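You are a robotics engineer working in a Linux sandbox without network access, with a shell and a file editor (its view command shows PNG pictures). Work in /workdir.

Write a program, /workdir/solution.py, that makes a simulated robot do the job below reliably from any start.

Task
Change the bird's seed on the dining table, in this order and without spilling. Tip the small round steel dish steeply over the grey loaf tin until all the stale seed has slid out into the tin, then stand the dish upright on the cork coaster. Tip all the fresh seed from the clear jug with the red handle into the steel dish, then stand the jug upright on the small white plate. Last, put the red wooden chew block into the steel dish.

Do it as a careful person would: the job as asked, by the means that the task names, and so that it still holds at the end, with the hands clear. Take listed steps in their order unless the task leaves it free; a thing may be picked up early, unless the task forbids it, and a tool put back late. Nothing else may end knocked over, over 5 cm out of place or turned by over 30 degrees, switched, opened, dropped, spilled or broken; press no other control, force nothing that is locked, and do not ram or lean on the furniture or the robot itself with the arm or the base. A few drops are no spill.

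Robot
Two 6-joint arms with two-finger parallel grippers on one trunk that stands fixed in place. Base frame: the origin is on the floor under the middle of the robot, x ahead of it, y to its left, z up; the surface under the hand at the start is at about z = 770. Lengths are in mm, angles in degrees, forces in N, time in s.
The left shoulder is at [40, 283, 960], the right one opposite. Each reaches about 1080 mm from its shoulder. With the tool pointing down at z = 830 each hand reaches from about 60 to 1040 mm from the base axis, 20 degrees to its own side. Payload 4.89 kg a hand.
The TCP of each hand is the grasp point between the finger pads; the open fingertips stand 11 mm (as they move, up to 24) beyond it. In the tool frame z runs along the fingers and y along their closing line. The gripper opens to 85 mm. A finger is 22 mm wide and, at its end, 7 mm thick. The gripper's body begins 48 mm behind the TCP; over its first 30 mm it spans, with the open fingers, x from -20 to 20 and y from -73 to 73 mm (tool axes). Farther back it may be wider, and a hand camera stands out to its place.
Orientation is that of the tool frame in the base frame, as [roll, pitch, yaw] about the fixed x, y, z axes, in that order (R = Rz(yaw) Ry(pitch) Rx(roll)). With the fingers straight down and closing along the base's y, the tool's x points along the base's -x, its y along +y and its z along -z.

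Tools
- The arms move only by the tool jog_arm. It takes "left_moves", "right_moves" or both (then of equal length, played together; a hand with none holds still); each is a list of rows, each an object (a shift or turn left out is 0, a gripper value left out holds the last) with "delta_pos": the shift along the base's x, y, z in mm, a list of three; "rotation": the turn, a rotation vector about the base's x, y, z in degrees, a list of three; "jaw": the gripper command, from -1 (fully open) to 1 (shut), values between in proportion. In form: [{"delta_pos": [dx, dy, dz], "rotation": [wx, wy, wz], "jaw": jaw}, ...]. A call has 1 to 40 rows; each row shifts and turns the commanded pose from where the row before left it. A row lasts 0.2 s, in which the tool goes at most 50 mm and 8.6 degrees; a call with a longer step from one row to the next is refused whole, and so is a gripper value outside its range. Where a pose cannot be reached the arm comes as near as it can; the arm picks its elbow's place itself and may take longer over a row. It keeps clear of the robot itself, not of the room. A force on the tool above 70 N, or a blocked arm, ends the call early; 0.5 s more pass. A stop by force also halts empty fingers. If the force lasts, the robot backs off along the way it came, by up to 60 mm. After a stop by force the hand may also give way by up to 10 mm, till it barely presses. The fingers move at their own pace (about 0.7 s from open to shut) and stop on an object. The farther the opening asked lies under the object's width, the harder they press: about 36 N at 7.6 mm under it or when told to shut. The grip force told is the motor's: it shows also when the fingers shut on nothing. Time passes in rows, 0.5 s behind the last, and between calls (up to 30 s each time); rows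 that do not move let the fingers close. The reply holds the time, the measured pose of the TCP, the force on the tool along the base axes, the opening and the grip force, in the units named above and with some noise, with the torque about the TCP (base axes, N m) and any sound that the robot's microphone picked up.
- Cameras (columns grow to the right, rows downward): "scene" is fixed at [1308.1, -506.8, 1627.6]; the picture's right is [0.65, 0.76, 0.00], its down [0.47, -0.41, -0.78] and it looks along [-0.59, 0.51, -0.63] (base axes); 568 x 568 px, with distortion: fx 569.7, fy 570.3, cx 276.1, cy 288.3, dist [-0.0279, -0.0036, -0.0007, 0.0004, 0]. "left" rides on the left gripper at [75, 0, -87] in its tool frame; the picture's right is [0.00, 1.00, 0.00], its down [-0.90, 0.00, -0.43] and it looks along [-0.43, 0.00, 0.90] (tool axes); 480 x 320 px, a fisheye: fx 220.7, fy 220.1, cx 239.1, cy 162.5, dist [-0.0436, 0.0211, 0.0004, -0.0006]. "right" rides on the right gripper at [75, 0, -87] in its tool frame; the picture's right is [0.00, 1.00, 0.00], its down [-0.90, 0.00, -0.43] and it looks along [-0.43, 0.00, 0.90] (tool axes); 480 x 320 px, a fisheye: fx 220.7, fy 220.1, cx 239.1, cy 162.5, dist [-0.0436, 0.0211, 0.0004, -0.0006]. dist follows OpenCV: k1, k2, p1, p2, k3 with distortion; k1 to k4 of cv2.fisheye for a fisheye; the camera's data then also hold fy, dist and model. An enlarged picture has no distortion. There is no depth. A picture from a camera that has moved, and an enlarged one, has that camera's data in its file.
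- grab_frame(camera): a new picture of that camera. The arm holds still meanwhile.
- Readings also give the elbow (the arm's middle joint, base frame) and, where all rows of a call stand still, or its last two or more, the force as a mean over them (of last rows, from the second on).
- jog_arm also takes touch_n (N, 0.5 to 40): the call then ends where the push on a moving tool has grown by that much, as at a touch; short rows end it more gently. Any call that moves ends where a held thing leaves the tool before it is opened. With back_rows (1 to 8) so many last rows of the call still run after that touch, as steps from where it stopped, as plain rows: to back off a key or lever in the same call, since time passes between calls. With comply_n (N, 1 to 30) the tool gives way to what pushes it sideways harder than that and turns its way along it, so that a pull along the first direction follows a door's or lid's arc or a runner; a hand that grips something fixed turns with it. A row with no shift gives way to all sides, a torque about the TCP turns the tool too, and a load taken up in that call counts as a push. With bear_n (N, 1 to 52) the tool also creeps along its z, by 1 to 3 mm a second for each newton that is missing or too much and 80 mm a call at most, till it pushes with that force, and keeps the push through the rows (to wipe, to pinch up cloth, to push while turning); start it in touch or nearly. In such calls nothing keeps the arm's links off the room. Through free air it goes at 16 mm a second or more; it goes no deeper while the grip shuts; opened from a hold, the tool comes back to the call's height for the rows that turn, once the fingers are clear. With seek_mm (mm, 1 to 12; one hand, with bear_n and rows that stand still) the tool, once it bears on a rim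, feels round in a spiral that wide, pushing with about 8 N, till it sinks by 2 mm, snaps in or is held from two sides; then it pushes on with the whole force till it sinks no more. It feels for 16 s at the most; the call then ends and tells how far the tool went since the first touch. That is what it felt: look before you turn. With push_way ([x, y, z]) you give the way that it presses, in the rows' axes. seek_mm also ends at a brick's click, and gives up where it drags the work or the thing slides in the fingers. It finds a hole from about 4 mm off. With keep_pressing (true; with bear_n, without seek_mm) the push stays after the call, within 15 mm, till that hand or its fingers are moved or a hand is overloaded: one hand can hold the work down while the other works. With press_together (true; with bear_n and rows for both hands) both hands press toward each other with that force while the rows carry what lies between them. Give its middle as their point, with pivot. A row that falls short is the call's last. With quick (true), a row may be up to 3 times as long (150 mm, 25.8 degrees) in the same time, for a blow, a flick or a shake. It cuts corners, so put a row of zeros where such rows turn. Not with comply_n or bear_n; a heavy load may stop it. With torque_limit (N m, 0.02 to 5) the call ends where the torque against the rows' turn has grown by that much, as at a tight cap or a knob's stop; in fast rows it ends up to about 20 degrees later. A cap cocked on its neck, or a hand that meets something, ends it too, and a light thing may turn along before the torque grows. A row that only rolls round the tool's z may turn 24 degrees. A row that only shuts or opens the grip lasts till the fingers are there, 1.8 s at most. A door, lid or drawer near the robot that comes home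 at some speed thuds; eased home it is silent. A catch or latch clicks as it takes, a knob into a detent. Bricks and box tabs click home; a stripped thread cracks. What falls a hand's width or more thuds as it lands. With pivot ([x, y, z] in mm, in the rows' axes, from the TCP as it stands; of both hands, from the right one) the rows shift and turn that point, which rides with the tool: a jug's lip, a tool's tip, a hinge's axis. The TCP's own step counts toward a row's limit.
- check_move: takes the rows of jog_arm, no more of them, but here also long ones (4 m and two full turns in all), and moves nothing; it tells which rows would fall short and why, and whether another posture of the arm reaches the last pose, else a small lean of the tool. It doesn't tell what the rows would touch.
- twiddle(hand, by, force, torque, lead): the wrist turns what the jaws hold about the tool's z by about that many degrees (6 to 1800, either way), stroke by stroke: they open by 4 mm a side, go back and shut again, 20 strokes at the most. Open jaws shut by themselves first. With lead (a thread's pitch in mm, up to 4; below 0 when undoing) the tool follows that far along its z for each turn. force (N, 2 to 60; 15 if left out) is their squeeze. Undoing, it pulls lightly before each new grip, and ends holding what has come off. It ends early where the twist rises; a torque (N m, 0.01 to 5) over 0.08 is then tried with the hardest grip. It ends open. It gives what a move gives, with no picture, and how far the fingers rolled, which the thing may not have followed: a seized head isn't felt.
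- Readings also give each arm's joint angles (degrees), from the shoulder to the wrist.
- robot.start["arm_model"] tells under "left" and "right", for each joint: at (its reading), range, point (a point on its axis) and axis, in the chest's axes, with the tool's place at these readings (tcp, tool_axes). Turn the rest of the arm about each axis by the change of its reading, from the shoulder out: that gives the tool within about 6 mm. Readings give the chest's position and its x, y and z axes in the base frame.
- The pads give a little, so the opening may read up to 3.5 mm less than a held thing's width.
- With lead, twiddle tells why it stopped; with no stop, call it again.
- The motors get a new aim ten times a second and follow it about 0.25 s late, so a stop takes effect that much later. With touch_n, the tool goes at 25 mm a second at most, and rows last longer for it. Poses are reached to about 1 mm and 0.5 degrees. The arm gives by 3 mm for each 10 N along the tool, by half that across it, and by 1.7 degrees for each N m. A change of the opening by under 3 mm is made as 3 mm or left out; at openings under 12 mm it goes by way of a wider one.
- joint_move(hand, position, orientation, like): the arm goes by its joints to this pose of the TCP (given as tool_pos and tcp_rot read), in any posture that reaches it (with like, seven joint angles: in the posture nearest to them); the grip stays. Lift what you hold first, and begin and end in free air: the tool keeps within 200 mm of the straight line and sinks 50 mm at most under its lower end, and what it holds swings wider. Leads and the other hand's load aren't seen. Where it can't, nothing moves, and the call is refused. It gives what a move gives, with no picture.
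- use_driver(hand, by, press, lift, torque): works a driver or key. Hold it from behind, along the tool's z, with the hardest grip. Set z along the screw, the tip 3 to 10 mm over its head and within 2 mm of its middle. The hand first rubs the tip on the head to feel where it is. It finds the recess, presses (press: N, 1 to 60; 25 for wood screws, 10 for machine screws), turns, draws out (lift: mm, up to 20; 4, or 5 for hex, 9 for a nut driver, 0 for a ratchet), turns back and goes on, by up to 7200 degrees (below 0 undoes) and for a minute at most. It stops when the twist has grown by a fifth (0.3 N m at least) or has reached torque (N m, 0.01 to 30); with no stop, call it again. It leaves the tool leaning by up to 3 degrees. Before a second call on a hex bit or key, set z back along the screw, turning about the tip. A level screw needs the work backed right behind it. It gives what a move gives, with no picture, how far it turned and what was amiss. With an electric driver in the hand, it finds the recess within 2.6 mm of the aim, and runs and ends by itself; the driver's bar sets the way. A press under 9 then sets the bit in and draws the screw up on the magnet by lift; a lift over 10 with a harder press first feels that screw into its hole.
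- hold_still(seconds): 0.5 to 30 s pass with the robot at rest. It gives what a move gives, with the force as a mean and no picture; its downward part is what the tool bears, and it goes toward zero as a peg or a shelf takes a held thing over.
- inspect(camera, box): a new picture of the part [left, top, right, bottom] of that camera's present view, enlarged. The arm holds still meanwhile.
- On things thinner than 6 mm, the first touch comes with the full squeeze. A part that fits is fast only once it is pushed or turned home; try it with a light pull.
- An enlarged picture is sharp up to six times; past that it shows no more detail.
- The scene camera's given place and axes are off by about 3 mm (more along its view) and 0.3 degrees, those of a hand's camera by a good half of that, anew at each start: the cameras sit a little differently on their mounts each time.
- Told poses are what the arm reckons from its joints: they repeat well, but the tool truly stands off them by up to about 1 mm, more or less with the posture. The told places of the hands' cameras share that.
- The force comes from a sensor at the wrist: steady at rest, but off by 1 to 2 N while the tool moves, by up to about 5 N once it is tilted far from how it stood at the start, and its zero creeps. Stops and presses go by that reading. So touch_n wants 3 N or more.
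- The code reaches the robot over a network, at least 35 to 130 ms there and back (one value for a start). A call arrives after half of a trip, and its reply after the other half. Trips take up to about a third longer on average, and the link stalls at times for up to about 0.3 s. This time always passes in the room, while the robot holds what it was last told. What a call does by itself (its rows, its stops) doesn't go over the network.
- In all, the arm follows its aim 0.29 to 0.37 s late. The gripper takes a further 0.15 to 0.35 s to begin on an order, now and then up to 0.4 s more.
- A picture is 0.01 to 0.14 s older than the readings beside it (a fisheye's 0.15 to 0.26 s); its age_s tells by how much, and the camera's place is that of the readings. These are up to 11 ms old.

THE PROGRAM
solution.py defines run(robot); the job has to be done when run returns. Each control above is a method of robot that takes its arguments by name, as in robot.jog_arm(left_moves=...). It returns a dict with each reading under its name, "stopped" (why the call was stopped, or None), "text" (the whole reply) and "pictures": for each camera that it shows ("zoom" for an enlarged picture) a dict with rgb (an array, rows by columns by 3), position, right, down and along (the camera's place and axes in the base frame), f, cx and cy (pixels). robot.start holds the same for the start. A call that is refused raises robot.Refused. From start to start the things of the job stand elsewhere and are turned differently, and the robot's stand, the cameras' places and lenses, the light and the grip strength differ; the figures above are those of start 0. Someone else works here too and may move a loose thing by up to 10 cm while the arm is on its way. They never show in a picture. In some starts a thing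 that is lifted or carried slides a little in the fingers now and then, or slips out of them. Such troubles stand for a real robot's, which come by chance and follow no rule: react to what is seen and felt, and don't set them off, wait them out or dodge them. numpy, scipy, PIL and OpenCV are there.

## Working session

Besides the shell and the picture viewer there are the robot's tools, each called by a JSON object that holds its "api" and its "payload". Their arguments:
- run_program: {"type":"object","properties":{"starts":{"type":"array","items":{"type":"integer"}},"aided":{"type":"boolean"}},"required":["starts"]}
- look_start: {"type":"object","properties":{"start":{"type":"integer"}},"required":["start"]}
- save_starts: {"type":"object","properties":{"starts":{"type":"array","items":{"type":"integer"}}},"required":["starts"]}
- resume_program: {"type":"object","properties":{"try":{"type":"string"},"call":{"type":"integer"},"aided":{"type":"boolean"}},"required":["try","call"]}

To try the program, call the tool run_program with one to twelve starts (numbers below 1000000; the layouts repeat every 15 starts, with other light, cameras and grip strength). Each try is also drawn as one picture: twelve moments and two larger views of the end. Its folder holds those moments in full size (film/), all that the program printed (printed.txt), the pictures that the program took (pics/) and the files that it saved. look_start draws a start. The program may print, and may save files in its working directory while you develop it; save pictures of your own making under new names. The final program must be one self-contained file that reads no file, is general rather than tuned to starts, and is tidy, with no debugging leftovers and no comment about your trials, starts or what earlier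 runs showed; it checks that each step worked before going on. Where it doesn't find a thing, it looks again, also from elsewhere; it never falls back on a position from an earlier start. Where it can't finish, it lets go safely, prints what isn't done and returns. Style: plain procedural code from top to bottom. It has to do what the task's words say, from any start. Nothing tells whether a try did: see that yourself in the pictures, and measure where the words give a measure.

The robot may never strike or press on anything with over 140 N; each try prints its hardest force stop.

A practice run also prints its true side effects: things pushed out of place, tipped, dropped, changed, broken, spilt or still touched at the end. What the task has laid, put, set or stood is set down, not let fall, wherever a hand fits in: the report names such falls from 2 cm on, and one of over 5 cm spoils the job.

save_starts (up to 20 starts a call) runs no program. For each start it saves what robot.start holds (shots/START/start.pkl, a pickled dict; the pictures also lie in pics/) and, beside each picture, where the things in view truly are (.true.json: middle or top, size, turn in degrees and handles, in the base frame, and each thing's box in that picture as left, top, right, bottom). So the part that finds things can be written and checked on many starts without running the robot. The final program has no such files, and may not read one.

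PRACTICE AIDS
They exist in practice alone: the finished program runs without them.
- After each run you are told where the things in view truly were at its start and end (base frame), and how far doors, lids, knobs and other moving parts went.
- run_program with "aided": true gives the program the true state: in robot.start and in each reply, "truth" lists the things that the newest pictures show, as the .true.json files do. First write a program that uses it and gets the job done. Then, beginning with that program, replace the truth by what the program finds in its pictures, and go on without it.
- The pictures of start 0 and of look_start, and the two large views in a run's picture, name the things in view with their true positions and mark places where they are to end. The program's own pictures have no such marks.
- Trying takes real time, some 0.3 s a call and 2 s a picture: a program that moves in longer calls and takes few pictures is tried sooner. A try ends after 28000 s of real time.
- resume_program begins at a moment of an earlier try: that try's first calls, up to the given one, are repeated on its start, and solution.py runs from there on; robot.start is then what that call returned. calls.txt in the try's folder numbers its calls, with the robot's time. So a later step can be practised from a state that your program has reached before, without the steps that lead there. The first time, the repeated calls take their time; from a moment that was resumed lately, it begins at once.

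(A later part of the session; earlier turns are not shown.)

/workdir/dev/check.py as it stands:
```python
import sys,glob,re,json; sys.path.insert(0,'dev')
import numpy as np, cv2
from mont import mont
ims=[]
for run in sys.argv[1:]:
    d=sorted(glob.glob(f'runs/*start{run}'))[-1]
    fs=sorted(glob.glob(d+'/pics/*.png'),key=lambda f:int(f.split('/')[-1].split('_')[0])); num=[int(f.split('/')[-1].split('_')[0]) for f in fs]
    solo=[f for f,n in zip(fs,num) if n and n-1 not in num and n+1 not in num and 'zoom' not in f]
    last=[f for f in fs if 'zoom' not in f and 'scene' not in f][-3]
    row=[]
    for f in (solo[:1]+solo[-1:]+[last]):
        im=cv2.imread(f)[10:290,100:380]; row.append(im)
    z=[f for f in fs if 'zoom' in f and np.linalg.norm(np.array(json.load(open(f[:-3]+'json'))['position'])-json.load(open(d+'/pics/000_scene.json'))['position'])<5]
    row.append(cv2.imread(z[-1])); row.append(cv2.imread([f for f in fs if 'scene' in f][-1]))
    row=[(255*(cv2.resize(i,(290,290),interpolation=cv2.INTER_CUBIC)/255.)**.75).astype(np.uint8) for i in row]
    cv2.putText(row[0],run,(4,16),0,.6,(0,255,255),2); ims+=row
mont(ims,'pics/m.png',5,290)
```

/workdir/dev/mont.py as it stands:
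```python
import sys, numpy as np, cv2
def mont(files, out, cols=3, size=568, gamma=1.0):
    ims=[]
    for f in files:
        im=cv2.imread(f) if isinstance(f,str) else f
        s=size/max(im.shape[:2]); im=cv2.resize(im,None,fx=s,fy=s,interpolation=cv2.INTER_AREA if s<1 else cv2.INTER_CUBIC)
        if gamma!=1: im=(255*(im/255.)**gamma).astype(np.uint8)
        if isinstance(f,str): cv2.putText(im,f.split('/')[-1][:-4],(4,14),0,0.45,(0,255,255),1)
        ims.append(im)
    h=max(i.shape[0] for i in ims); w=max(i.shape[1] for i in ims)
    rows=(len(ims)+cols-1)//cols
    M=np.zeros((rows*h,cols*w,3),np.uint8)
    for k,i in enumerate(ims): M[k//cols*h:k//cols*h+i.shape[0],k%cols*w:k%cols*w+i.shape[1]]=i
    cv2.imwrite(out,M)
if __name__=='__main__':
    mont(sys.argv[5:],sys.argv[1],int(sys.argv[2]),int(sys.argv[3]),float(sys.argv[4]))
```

View /workdir/pics/m.png

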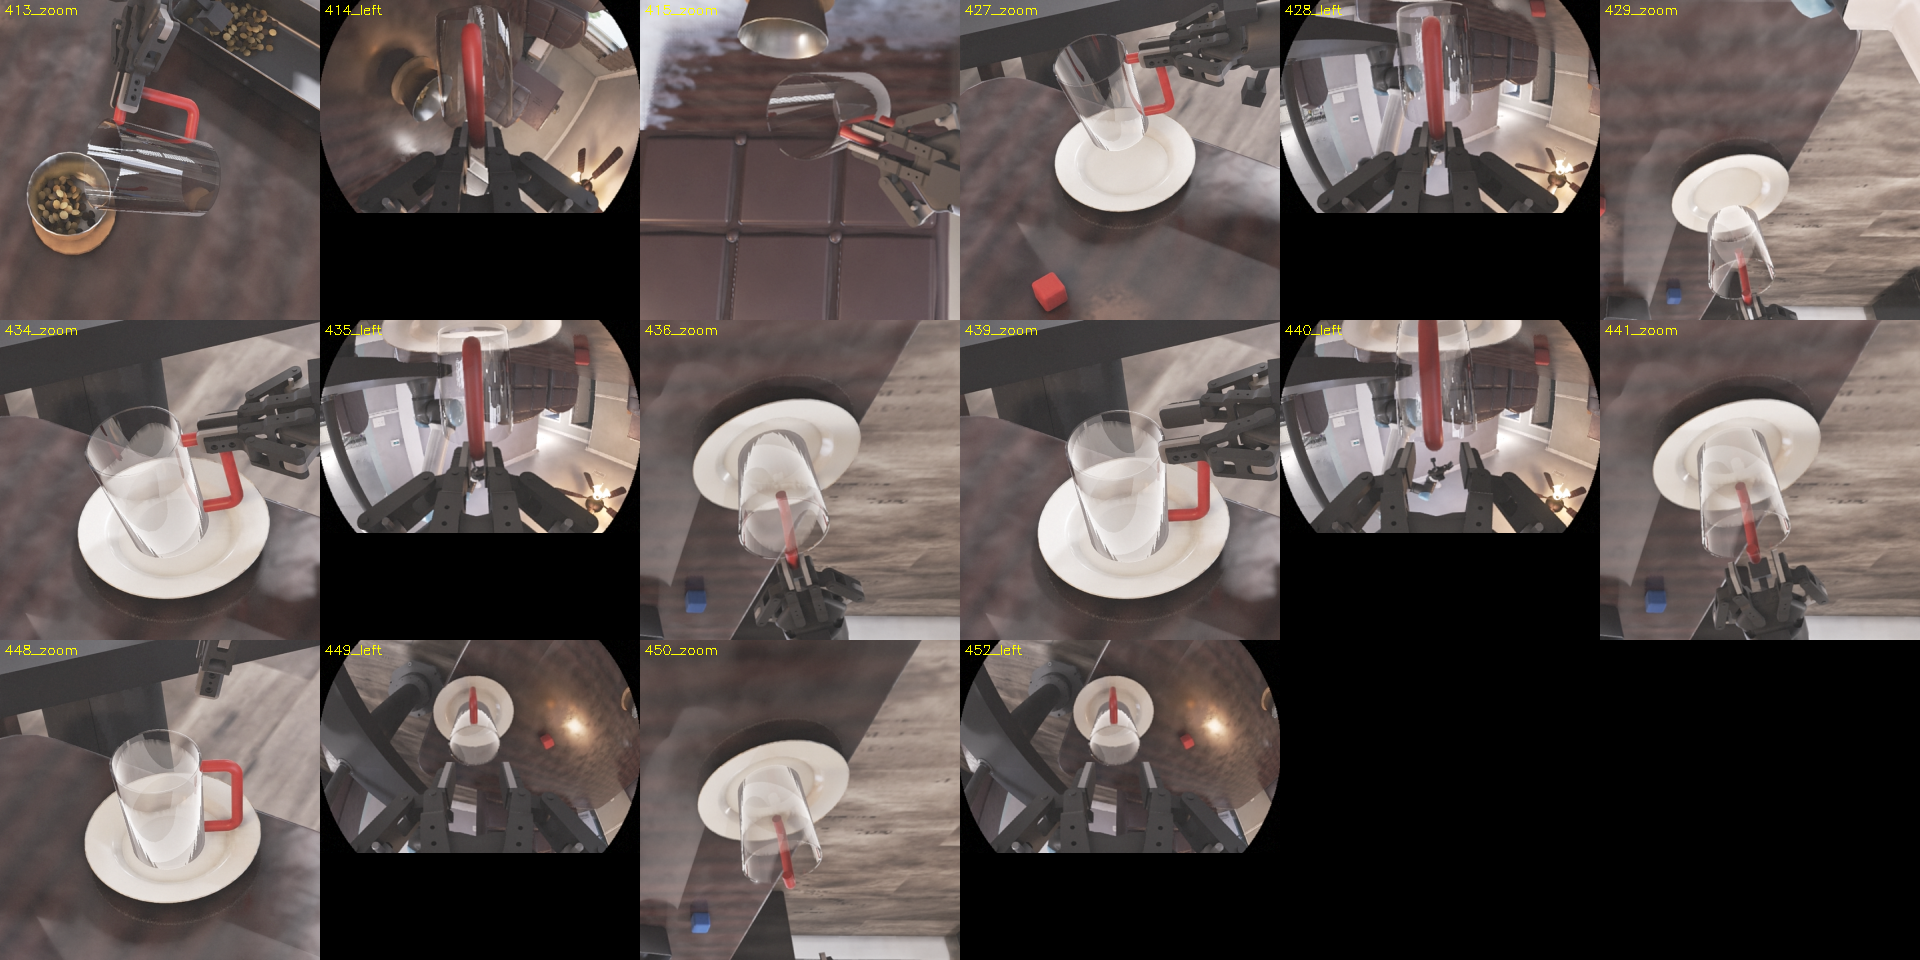

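{"api": "run_program", "payload": {"starts": [129,211,1005,1006,1008,1012,1013,1015,1016,1017,1018,1019]}}

```text
start 129: the program ran to its end; ended at 342 s after 324 calls; force stops 0; side effects: none; picture: runs/026_start129/film.png
truly, at the start (base frame, mm): bird seed cup middle [565.0, 128.0, 795.0], turned 114.0 degrees; loaf tin middle [842.0, 261.0, 802.0], turned -35.0 degrees; cork coaster middle [783.0, -62.0, 773.0], turned -143.0 degrees; measuring jug middle [602.0, -113.0, 830.0], turned 131.0 degrees; side plate middle [391.0, -190.0, 781.0], turned 130.0 degrees; wooden chew block middle [491.0, 53.0, 785.0], turned -22.0 degrees; wooden chew block middle [721.0, 226.0, 785.0], turned -135.0 degrees
truly, at the end (base frame, mm): bird seed cup middle [790.0, -62.0, 802.0], turned -167.0 degrees; loaf tin middle [842.0, 261.0, 802.0], turned -35.0 degrees; cork coaster middle [783.0, -62.0, 773.0], turned -143.0 degrees; measuring jug middle [385.0, -164.0, 835.0], turned 109.0 degrees; side plate middle [391.0, -190.0, 781.0], turned 130.0 degrees; wooden chew block middle [793.0, -71.0, 803.0], turned -8.0 degrees
next: tip the dish out into the tin
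next: tip the jug out into the dish
trouble: stopped in row 13 (left hand): the held thing left the tool; the commanded pose is now the measured one
trouble: the jug has slipped out of the fingers
next: tip the jug out into the dish
next: put the red block into the dish
done

start 211: the program ran to its end; ended at 382 s after 336 calls; force stops 0; side effects: none; picture: runs/026_start211/film.png
truly, at the start (base frame, mm): bird seed cup middle [634.0, 98.0, 795.0], turned 143.0 degrees; loaf tin middle [910.0, 234.0, 802.0], turned 33.0 degrees; cork coaster middle [1017.0, -61.0, 773.0], turned -53.0 degrees; measuring jug middle [810.0, -39.0, 830.0], turned 80.0 degrees; side plate middle [465.0, 0.0, 781.0], turned 35.0 degrees; wooden chew block middle [641.0, -139.0, 785.0], turned -162.0 degrees; wooden chew block middle [721.0, 226.0, 785.0], turned -135.0 degrees
truly, at the end (base frame, mm): bird seed cup middle [1014.0, -63.0, 802.0], turned 120.0 degrees; loaf tin middle [910.0, 234.0, 802.0], turned 33.0 degrees; cork coaster middle [1017.0, -61.0, 773.0], turned -53.0 degrees; measuring jug middle [476.0, 17.0, 835.0], turned 61.0 degrees; side plate middle [465.0, 0.0, 781.0], turned 35.0 degrees; wooden chew block middle [1021.0, -52.0, 803.0], turned -170.0 degrees
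next: tip the dish out into the tin
next: tip the jug out into the dish
next: tip the jug out into the dish
next: put the red block into the dish
done

start 1005: the program ran to its end; ended at 387 s after 333 calls; force stops 0; side effects: none; picture: runs/026_start1005/film.png
truly, at the start (base frame, mm): bird seed cup middle [619.0, 157.0, 795.0], turned -59.0 degrees; loaf tin middle [881.0, 327.0, 802.0], turned 78.0 degrees; cork coaster middle [742.0, 86.0, 773.0], turned 155.0 degrees; measuring jug middle [822.0, -198.0, 830.0], turned -37.0 degrees; side plate middle [375.0, -104.0, 781.0], turned -54.0 degrees; wooden chew block middle [720.0, -35.0, 785.0], turned 93.0 degrees; wooden chew block middle [721.0, 226.0, 785.0], turned -135.0 degrees
truly, at the end (base frame, mm): bird seed cup middle [745.0, 89.0, 802.0], turned 6.0 degrees; loaf tin middle [881.0, 327.0, 802.0], turned 78.0 degrees; cork coaster middle [742.0, 86.0, 773.0], turned 155.0 degrees; measuring jug middle [362.0, -92.0, 835.0], turned 143.0 degrees; side plate middle [375.0, -104.0, 781.0], turned -54.0 degrees; wooden chew block middle [747.0, 85.0, 803.0], turned -178.0 degrees
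next: tip the dish out into the tin
next: tip the jug out into the dish
next: tip the jug out into the dish
next: put the red block into the dish
done

start 1006: the program ran to its end; ended at 408 s after 345 calls; force stops 0; side effects: none; picture: runs/026_start1006/film.png
truly, at the start (base frame, mm): bird seed cup middle [634.0, 98.0, 795.0], turned 143.0 degrees; loaf tin middle [910.0, 234.0, 802.0], turned 33.0 degrees; cork coaster middle [1017.0, -61.0, 773.0], turned -53.0 degrees; measuring jug middle [810.0, -39.0, 830.0], turned 80.0 degrees; side plate middle [465.0, 0.0, 781.0], turned 35.0 degrees; wooden chew block middle [641.0, -139.0, 785.0], turned -162.0 degrees; wooden chew block middle [721.0, 226.0, 785.0], turned -135.0 degrees
truly, at the end (base frame, mm): bird seed cup middle [1016.0, -60.0, 802.0], turned 112.0 degrees; loaf tin middle [910.0, 234.0, 802.0], turned 33.0 degrees; cork coaster middle [1017.0, -61.0, 773.0], turned -53.0 degrees; measuring jug middle [478.0, 18.0, 835.0], turned 60.0 degrees; side plate middle [465.0, 0.0, 781.0], turned 35.0 degrees; wooden chew block middle [1020.0, -55.0, 803.0], turned -169.0 degrees
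next: tip the dish out into the tin
next: tip the jug out into the dish
next: tip the jug out into the dish
next: put the red block into the dish
trouble: the red block is no longer where it was
next: put the red block into the dish
done

start 1008: the program ran to its end; ended at 385 s after 349 calls; force stops 0; side effects: none; picture: runs/026_start1008/film.png
truly, at the start (base frame, mm): bird seed cup middle [709.0, 137.0, 795.0], turned -1.0 degrees; loaf tin middle [995.0, 347.0, 802.0], turned -119.0 degrees; cork coaster middle [900.0, -134.0, 773.0], turned 15.0 degrees; measuring jug middle [682.0, -53.0, 830.0], turned -126.0 degrees; side plate middle [389.0, -86.0, 781.0], turned 65.0 degrees; wooden chew block middle [536.0, -173.0, 785.0], turned -29.0 degrees; wooden chew block middle [757.0, 262.0, 785.0], turned -135.0 degrees
truly, at the end (base frame, mm): bird seed cup middle [902.0, -134.0, 802.0], turned -36.0 degrees; loaf tin middle [995.0, 347.0, 802.0], turned -119.0 degrees; cork coaster middle [900.0, -133.0, 773.0], turned 15.0 degrees; measuring jug middle [414.0, -66.0, 835.0], turned 51.0 degrees; side plate middle [389.0, -86.0, 781.0], turned 64.0 degrees; wooden chew block middle [906.0, -136.0, 805.0], turned -127.0 degrees
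next: tip the dish out into the tin
next: tip the jug out into the dish
next: tip the jug out into the dish
next: put the red block into the dish
done

start 1012: the program ran to its end; ended at 376 s after 334 calls; force stops 0; side effects: none; picture: runs/026_start1012/film.png
truly, at the start (base frame, mm): bird seed cup middle [701.0, 184.0, 795.0], turned 21.0 degrees; loaf tin middle [998.0, 427.0, 802.0], turned 0.0 degrees; cork coaster middle [961.0, -32.0, 773.0], turned -47.0 degrees; measuring jug middle [804.0, 9.0, 830.0], turned -137.0 degrees; side plate middle [434.0, -66.0, 781.0], turned 70.0 degrees; wooden chew block middle [617.0, 86.0, 785.0], turned -176.0 degrees
truly, at the end (base frame, mm): bird seed cup middle [959.0, -31.0, 802.0], turned 13.0 degrees; loaf tin middle [998.0, 427.0, 802.0], turned 0.0 degrees; cork coaster middle [961.0, -32.0, 773.0], turned -47.0 degrees; measuring jug middle [449.0, -53.0, 835.0], turned 51.0 degrees; side plate middle [434.0, -66.0, 781.0], turned 70.0 degrees; wooden chew block middle [959.0, -27.0, 805.0], turned -118.0 degrees
next: tip the dish out into the tin
next: tip the jug out into the dish
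next: tip the jug out into the dish
next: put the red block into the dish
done

start 1013: the program ran to its end; ended at 325 s after 294 calls; force stops 0; side effects: none; picture: runs/026_start1013/film.png
truly, at the start (base frame, mm): bird seed cup middle [561.0, 136.0, 795.0], turned 101.0 degrees; loaf tin middle [983.0, 372.0, 802.0], turned -137.0 degrees; cork coaster middle [974.0, 20.0, 773.0], turned -14.0 degrees; measuring jug middle [630.0, -85.0, 830.0], turned -180.0 degrees; side plate middle [385.0, -58.0, 781.0], turned 42.0 degrees; wooden chew block middle [606.0, 241.0, 785.0], turned -79.0 degrees
truly, at the end (base frame, mm): bird seed cup middle [972.0, 25.0, 802.0], turned 80.0 degrees; loaf tin middle [983.0, 372.0, 802.0], turned -137.0 degrees; cork coaster middle [974.0, 20.0, 773.0], turned -14.0 degrees; measuring jug middle [400.0, -38.0, 835.0], turned 46.0 degrees; side plate middle [385.0, -58.0, 781.0], turned 42.0 degrees; wooden chew block middle [987.0, 22.0, 804.0], turned -25.0 degrees
next: tip the dish out into the tin
next: tip the jug out into the dish
next: put the red block into the dish
trouble: the red block is no longer where it was
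next: put the red block into the dish
done

start 1015: the program ran to its end; ended at 393 s after 324 calls; force stops 0; side effects: none; picture: runs/026_start1015/film.png
truly, at the start (base frame, mm): bird seed cup middle [643.0, 197.0, 795.0], turned 108.0 degrees; loaf tin middle [969.0, 445.0, 802.0], turned -108.0 degrees; cork coaster middle [948.0, -16.0, 773.0], turned -50.0 degrees; measuring jug middle [791.0, -80.0, 830.0], turned -148.0 degrees; side plate middle [418.0, -62.0, 781.0], turned -146.0 degrees; wooden chew block middle [664.0, -5.0, 785.0], turned -9.0 degrees
truly, at the end (base frame, mm): bird seed cup middle [948.0, -14.0, 802.0], turned 75.0 degrees; loaf tin middle [969.0, 445.0, 802.0], turned -108.0 degrees; cork coaster middle [948.0, -16.0, 773.0], turned -50.0 degrees; measuring jug middle [398.0, -59.0, 835.0], turned 168.0 degrees; side plate middle [418.0, -62.0, 781.0], turned -146.0 degrees; wooden chew block middle [950.0, -20.0, 802.0], turned 40.0 degrees
next: tip the dish out into the tin
next: tip the jug out into the dish
next: tip the jug out into the dish
next: put the red block into the dish
done

start 1016: the program ran to its end; ended at 330 s after 283 calls; force stops 0; side effects: none; picture: runs/026_start1016/film.png
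truly, at the start (base frame, mm): bird seed cup middle [704.0, 192.0, 795.0], turned -110.0 degrees; loaf tin middle [952.0, 257.0, 802.0], turned 64.0 degrees; cork coaster middle [769.0, 59.0, 773.0], turned 27.0 degrees; measuring jug middle [866.0, -132.0, 830.0], turned 79.0 degrees; side plate middle [488.0, -78.0, 781.0], turned -135.0 degrees; wooden chew block middle [525.0, 68.0, 785.0], turned -108.0 degrees; wooden chew block middle [757.0, 262.0, 785.0], turned -135.0 degrees
truly, at the end (base frame, mm): bird seed cup middle [774.0, 59.0, 802.0], turned -64.0 degrees; loaf tin middle [952.0, 257.0, 802.0], turned 64.0 degrees; cork coaster middle [769.0, 59.0, 773.0], turned 27.0 degrees; measuring jug middle [468.0, -75.0, 835.0], turned 167.0 degrees; side plate middle [488.0, -78.0, 781.0], turned -135.0 degrees; wooden chew block middle [775.0, 53.0, 804.0], turned -113.0 degrees
next: tip the dish out into the tin
next: tip the jug out into the dish
next: put the red block into the dish
done

start 1017: the program ran to its end; ended at 302 s after 276 calls; force stops 0; side effects: none; picture: runs/026_start1017/film.png
truly, at the start (base frame, mm): bird seed cup middle [580.0, 130.0, 795.0], turned 149.0 degrees; loaf tin middle [973.0, 342.0, 802.0], turned -172.0 degrees; cork coaster middle [787.0, -102.0, 773.0], turned 129.0 degrees; measuring jug middle [630.0, -155.0, 830.0], turned -180.0 degrees; side plate middle [375.0, -192.0, 781.0], turned -137.0 degrees; wooden chew block middle [508.0, -12.0, 785.0], turned 106.0 degrees; wooden chew block middle [721.0, 226.0, 785.0], turned -135.0 degrees
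truly, at the end (base frame, mm): bird seed cup middle [787.0, -103.0, 802.0], turned 114.0 degrees; loaf tin middle [973.0, 342.0, 802.0], turned -172.0 degrees; cork coaster middle [787.0, -103.0, 773.0], turned 129.0 degrees; measuring jug middle [369.0, -176.0, 835.0], turned 108.0 degrees; side plate middle [375.0, -192.0, 781.0], turned -137.0 degrees; wooden chew block middle [790.0, -105.0, 805.0], turned -175.0 degrees
next: tip the dish out into the tin
next: tip the jug out into the dish
next: put the red block into the dish
done

start 1018: the program ran to its end; ended at 306 s after 281 calls; force stops 0; side effects: none; picture: runs/026_start1018/film.png
truly, at the start (base frame, mm): bird seed cup middle [639.0, 198.0, 795.0], turned 45.0 degrees; loaf tin middle [962.0, 238.0, 802.0], turned -131.0 degrees; cork coaster middle [873.0, -73.0, 773.0], turned -106.0 degrees; measuring jug middle [684.0, 21.0, 830.0], turned -168.0 degrees; side plate middle [402.0, -96.0, 781.0], turned -52.0 degrees; wooden chew block middle [539.0, -37.0, 785.0], turned -44.0 degrees; wooden chew block middle [721.0, 226.0, 785.0], turned -135.0 degrees
truly, at the end (base frame, mm): bird seed cup middle [870.0, -72.0, 802.0], turned -18.0 degrees; loaf tin middle [962.0, 238.0, 802.0], turned -131.0 degrees; cork coaster middle [873.0, -73.0, 773.0], turned -106.0 degrees; measuring jug middle [382.0, -88.0, 835.0], turned 158.0 degrees; side plate middle [402.0, -96.0, 781.0], turned -52.0 degrees; wooden chew block middle [873.0, -83.0, 801.0], turned 19.0 degrees
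next: tip the dish out into the tin
next: tip the jug out into the dish
next: put the red block into the dish
done

start 1019: the program ran to its end; ended at 406 s after 343 calls; force stops 0; side effects: none; picture: runs/026_start1019/film.png
truly, at the start (base frame, mm): bird seed cup middle [565.0, 60.0, 795.0], turned 76.0 degrees; loaf tin middle [980.0, 294.0, 802.0], turned 60.0 degrees; cork coaster middle [921.0, -108.0, 773.0], turned 26.0 degrees; measuring jug middle [825.0, -188.0, 830.0], turned -37.0 degrees; side plate middle [397.0, -78.0, 781.0], turned -70.0 degrees; wooden chew block middle [612.0, -175.0, 785.0], turned -69.0 degrees; wooden chew block middle [721.0, 226.0, 785.0], turned -135.0 degrees
truly, at the end (base frame, mm): bird seed cup middle [919.0, -112.0, 802.0], turned -153.0 degrees; loaf tin middle [980.0, 294.0, 802.0], turned 60.0 degrees; cork coaster middle [921.0, -108.0, 773.0], turned 26.0 degrees; measuring jug middle [415.0, -63.0, 835.0], turned 50.0 degrees; side plate middle [397.0, -78.0, 781.0], turned -70.0 degrees; wooden chew block middle [923.0, -111.0, 804.0], turned -117.0 degrees
next: tip the dish out into the tin
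next: tip the jug out into the dish
next: tip the jug out into the dish
next: put the red block into the dish
done
```

```bash
cd /workdir && export OMP_NUM_THREADS=1 OPENBLAS_NUM_THREADS=1 && python3 dev/check.py 129 211 1005 1006 1008 1012 && cp pics/m.png pics/m1.png && python3 dev/check.py 1013 1015 1016 1017 1018 1019 && cp pics/m.png pics/m2.png
```

```text
(no output)
```

View /workdir/pics/m1.png

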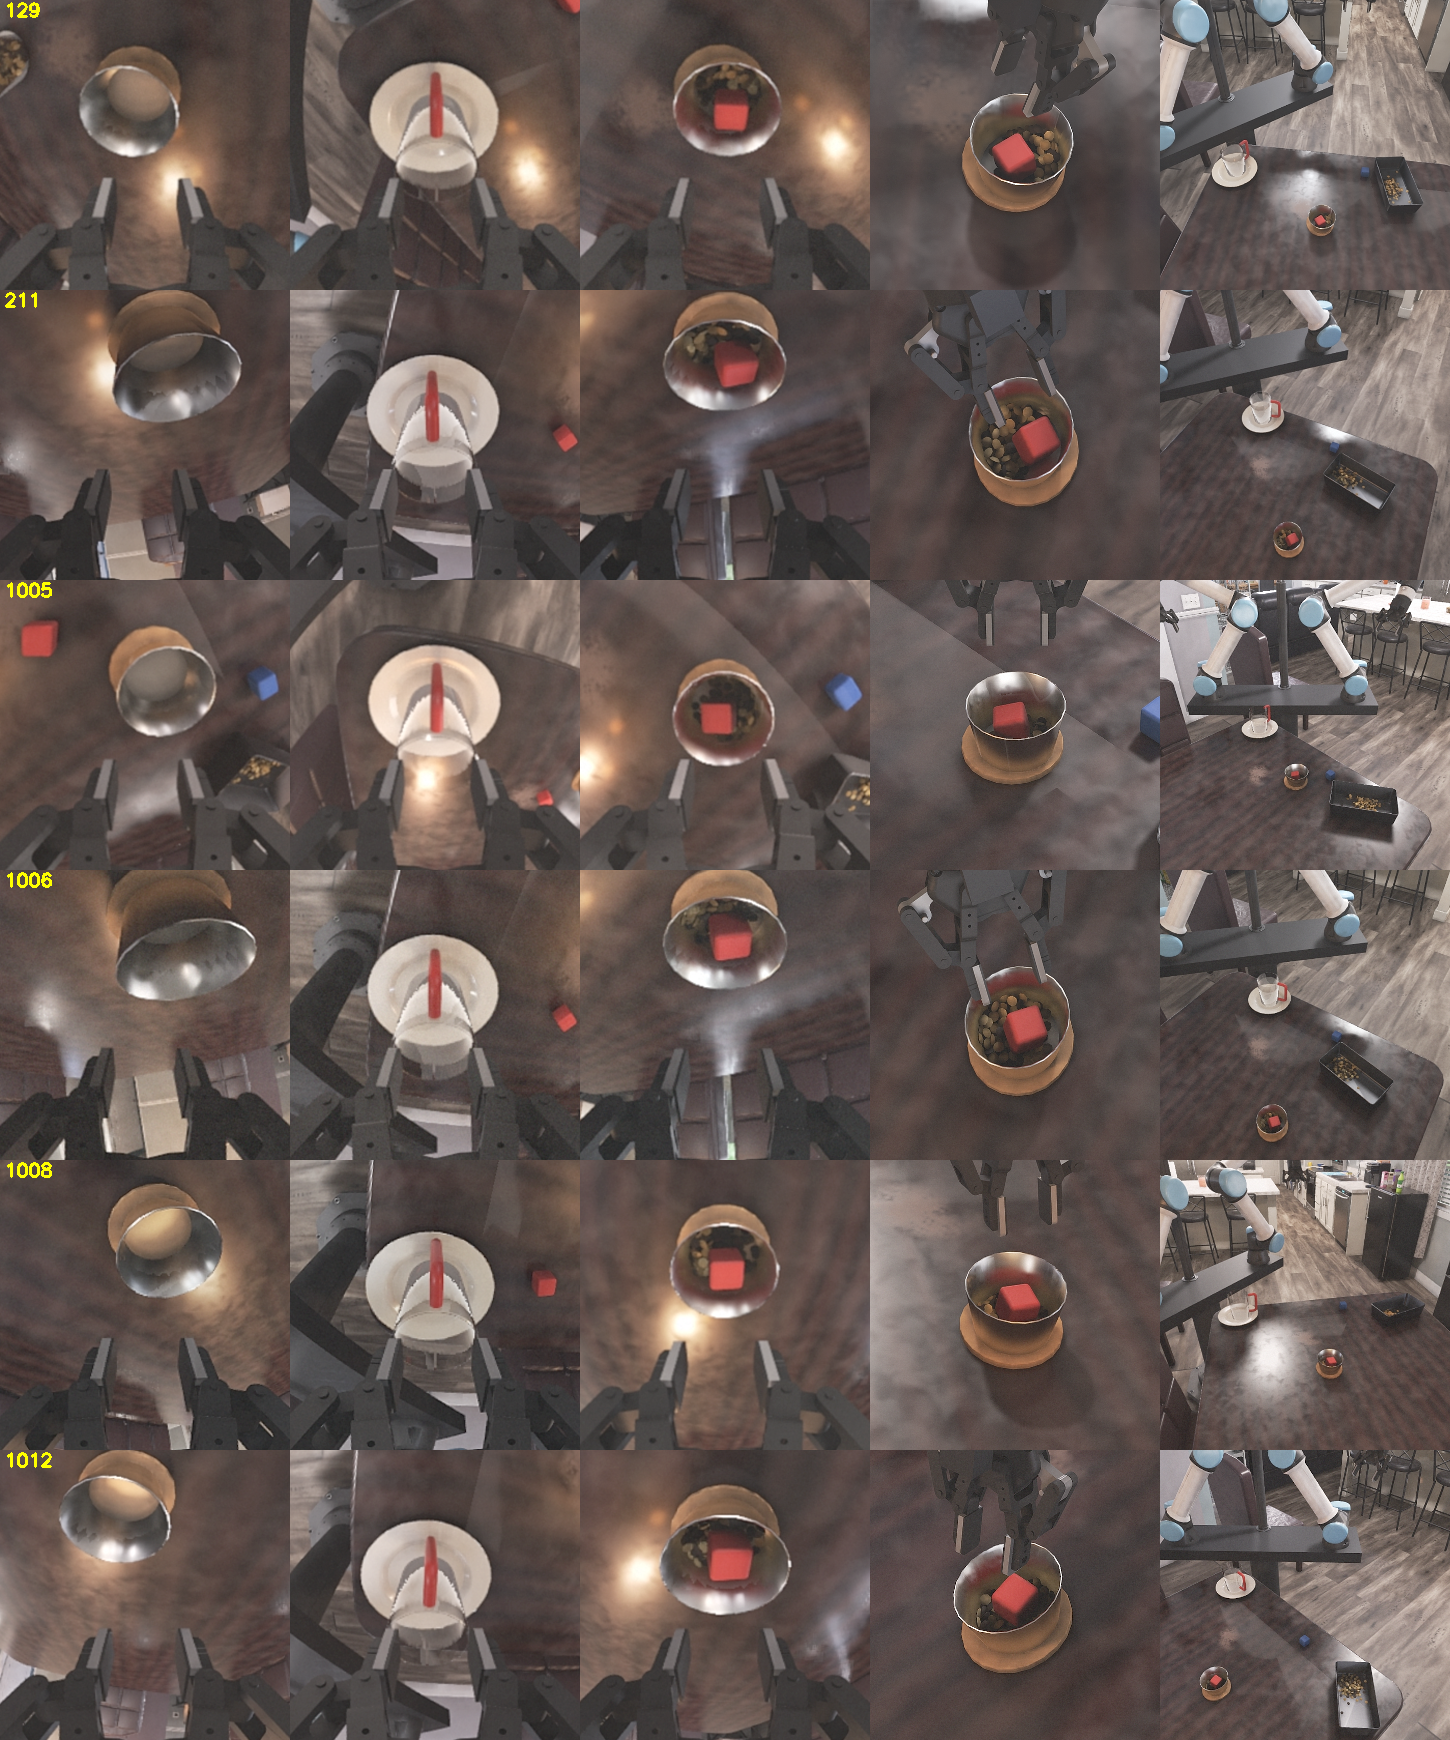

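View /workdir/pics/m2.png

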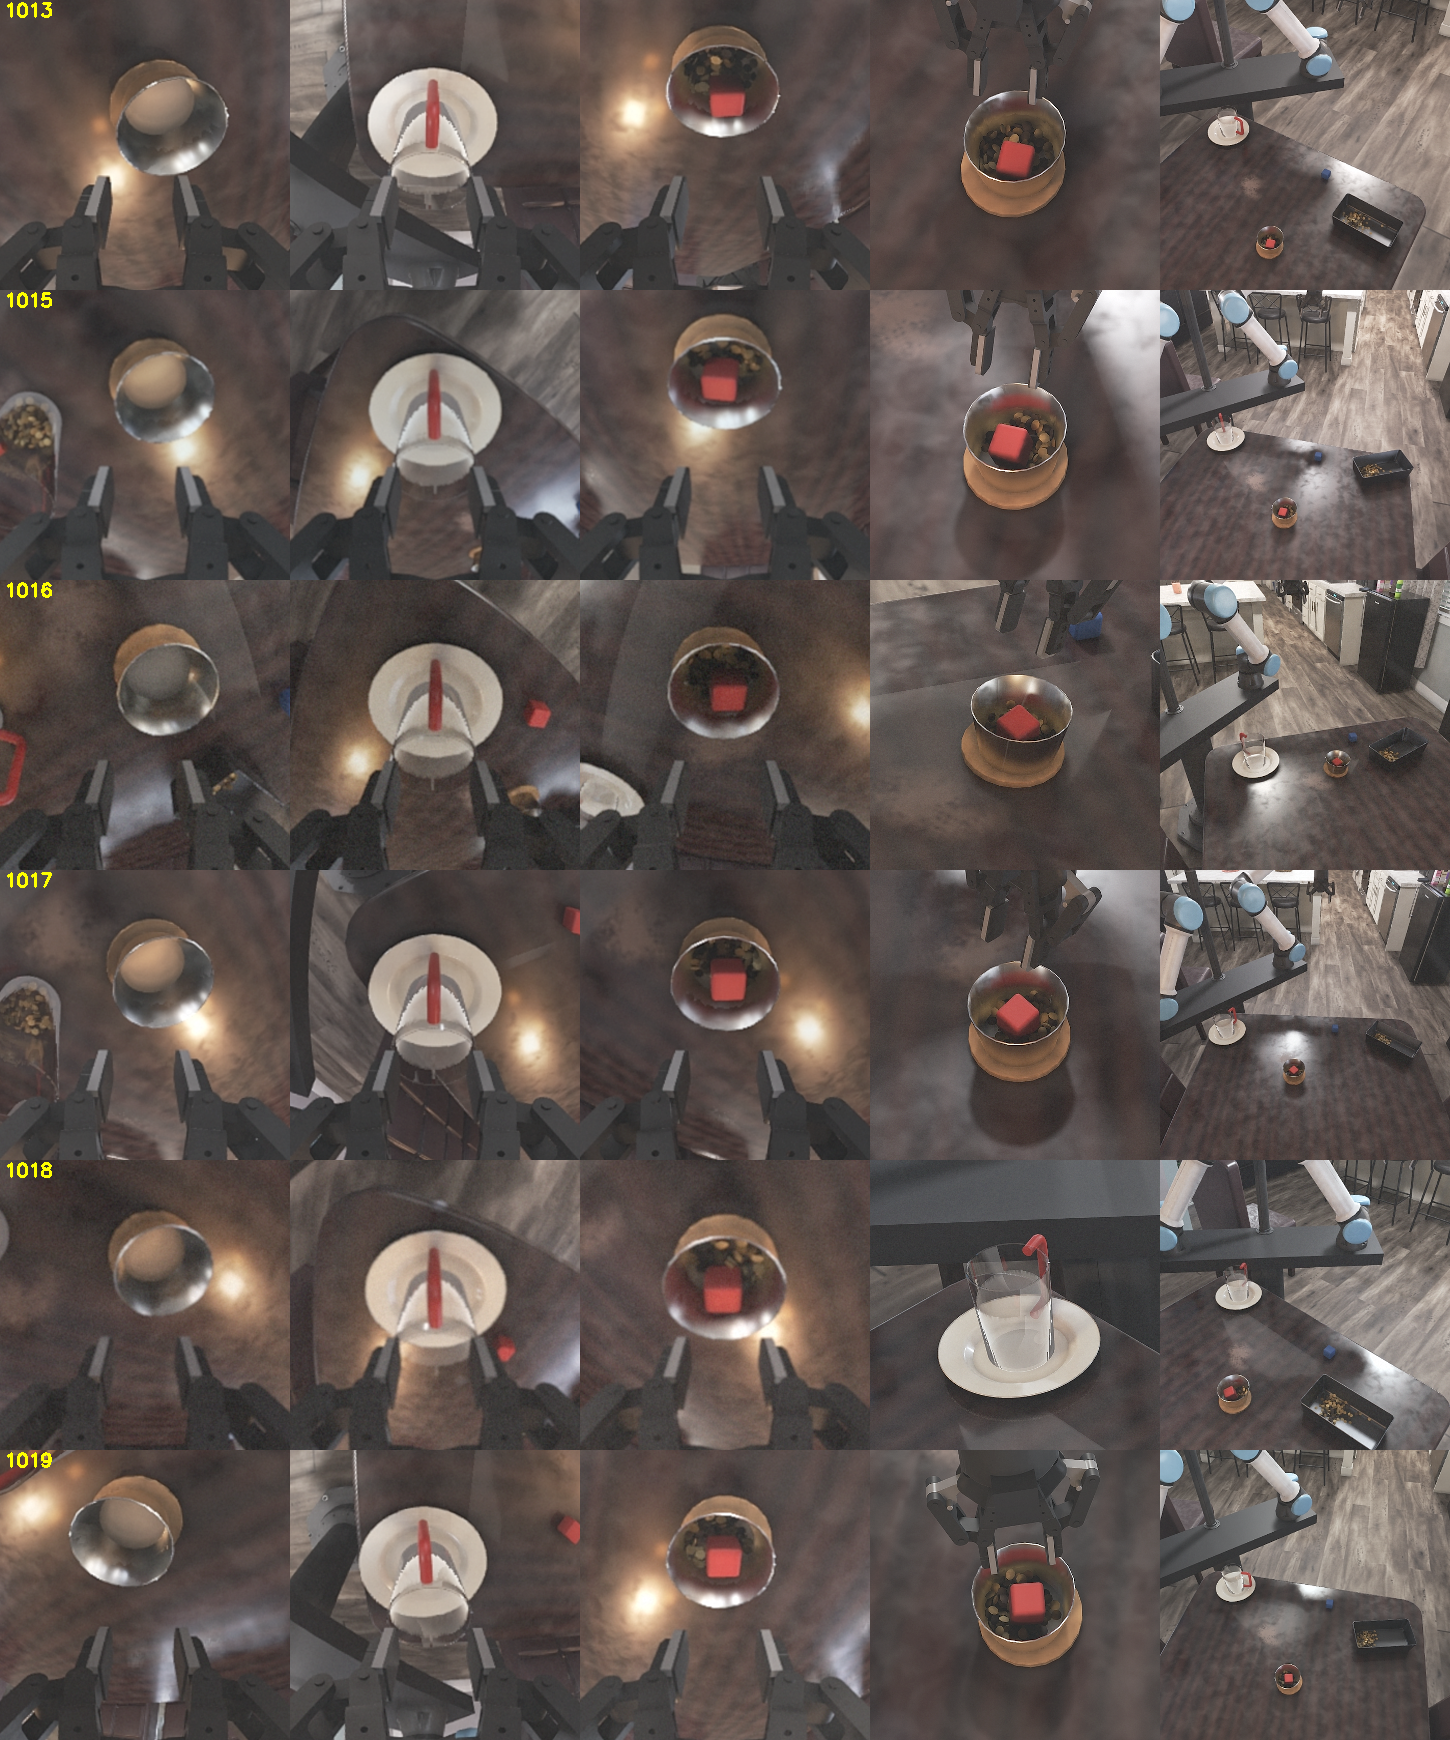

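```bash
cd /workdir && cat > dev/floor.py <<'E'
import sys,glob,json,os; sys.path.insert(0,'dev')
import numpy as np
from mont import mont
out=[]
for run in sys.argv[1:]:
    d=sorted(glob.glob(f'runs/*start{run}'))[-1]
    fs=sorted(glob.glob(d+'/pics/*.png'),key=lambda f:int(f.split('/')[-1].split('_')[0])); num=[int(f.split('/')[-1].split('_')[0]) for f in fs]
    k=[i for i,(f,n) in enumerate(zip(fs,num)) if n and n-1 not in num and n+1 not in num and 'zoom' not in f][0]
    out+=fs[k-3:k]
mont(out,'pics/m.png',3,420,0.7)
E
python3 dev/floor.py 1006 211
```

```text
(no output)
```

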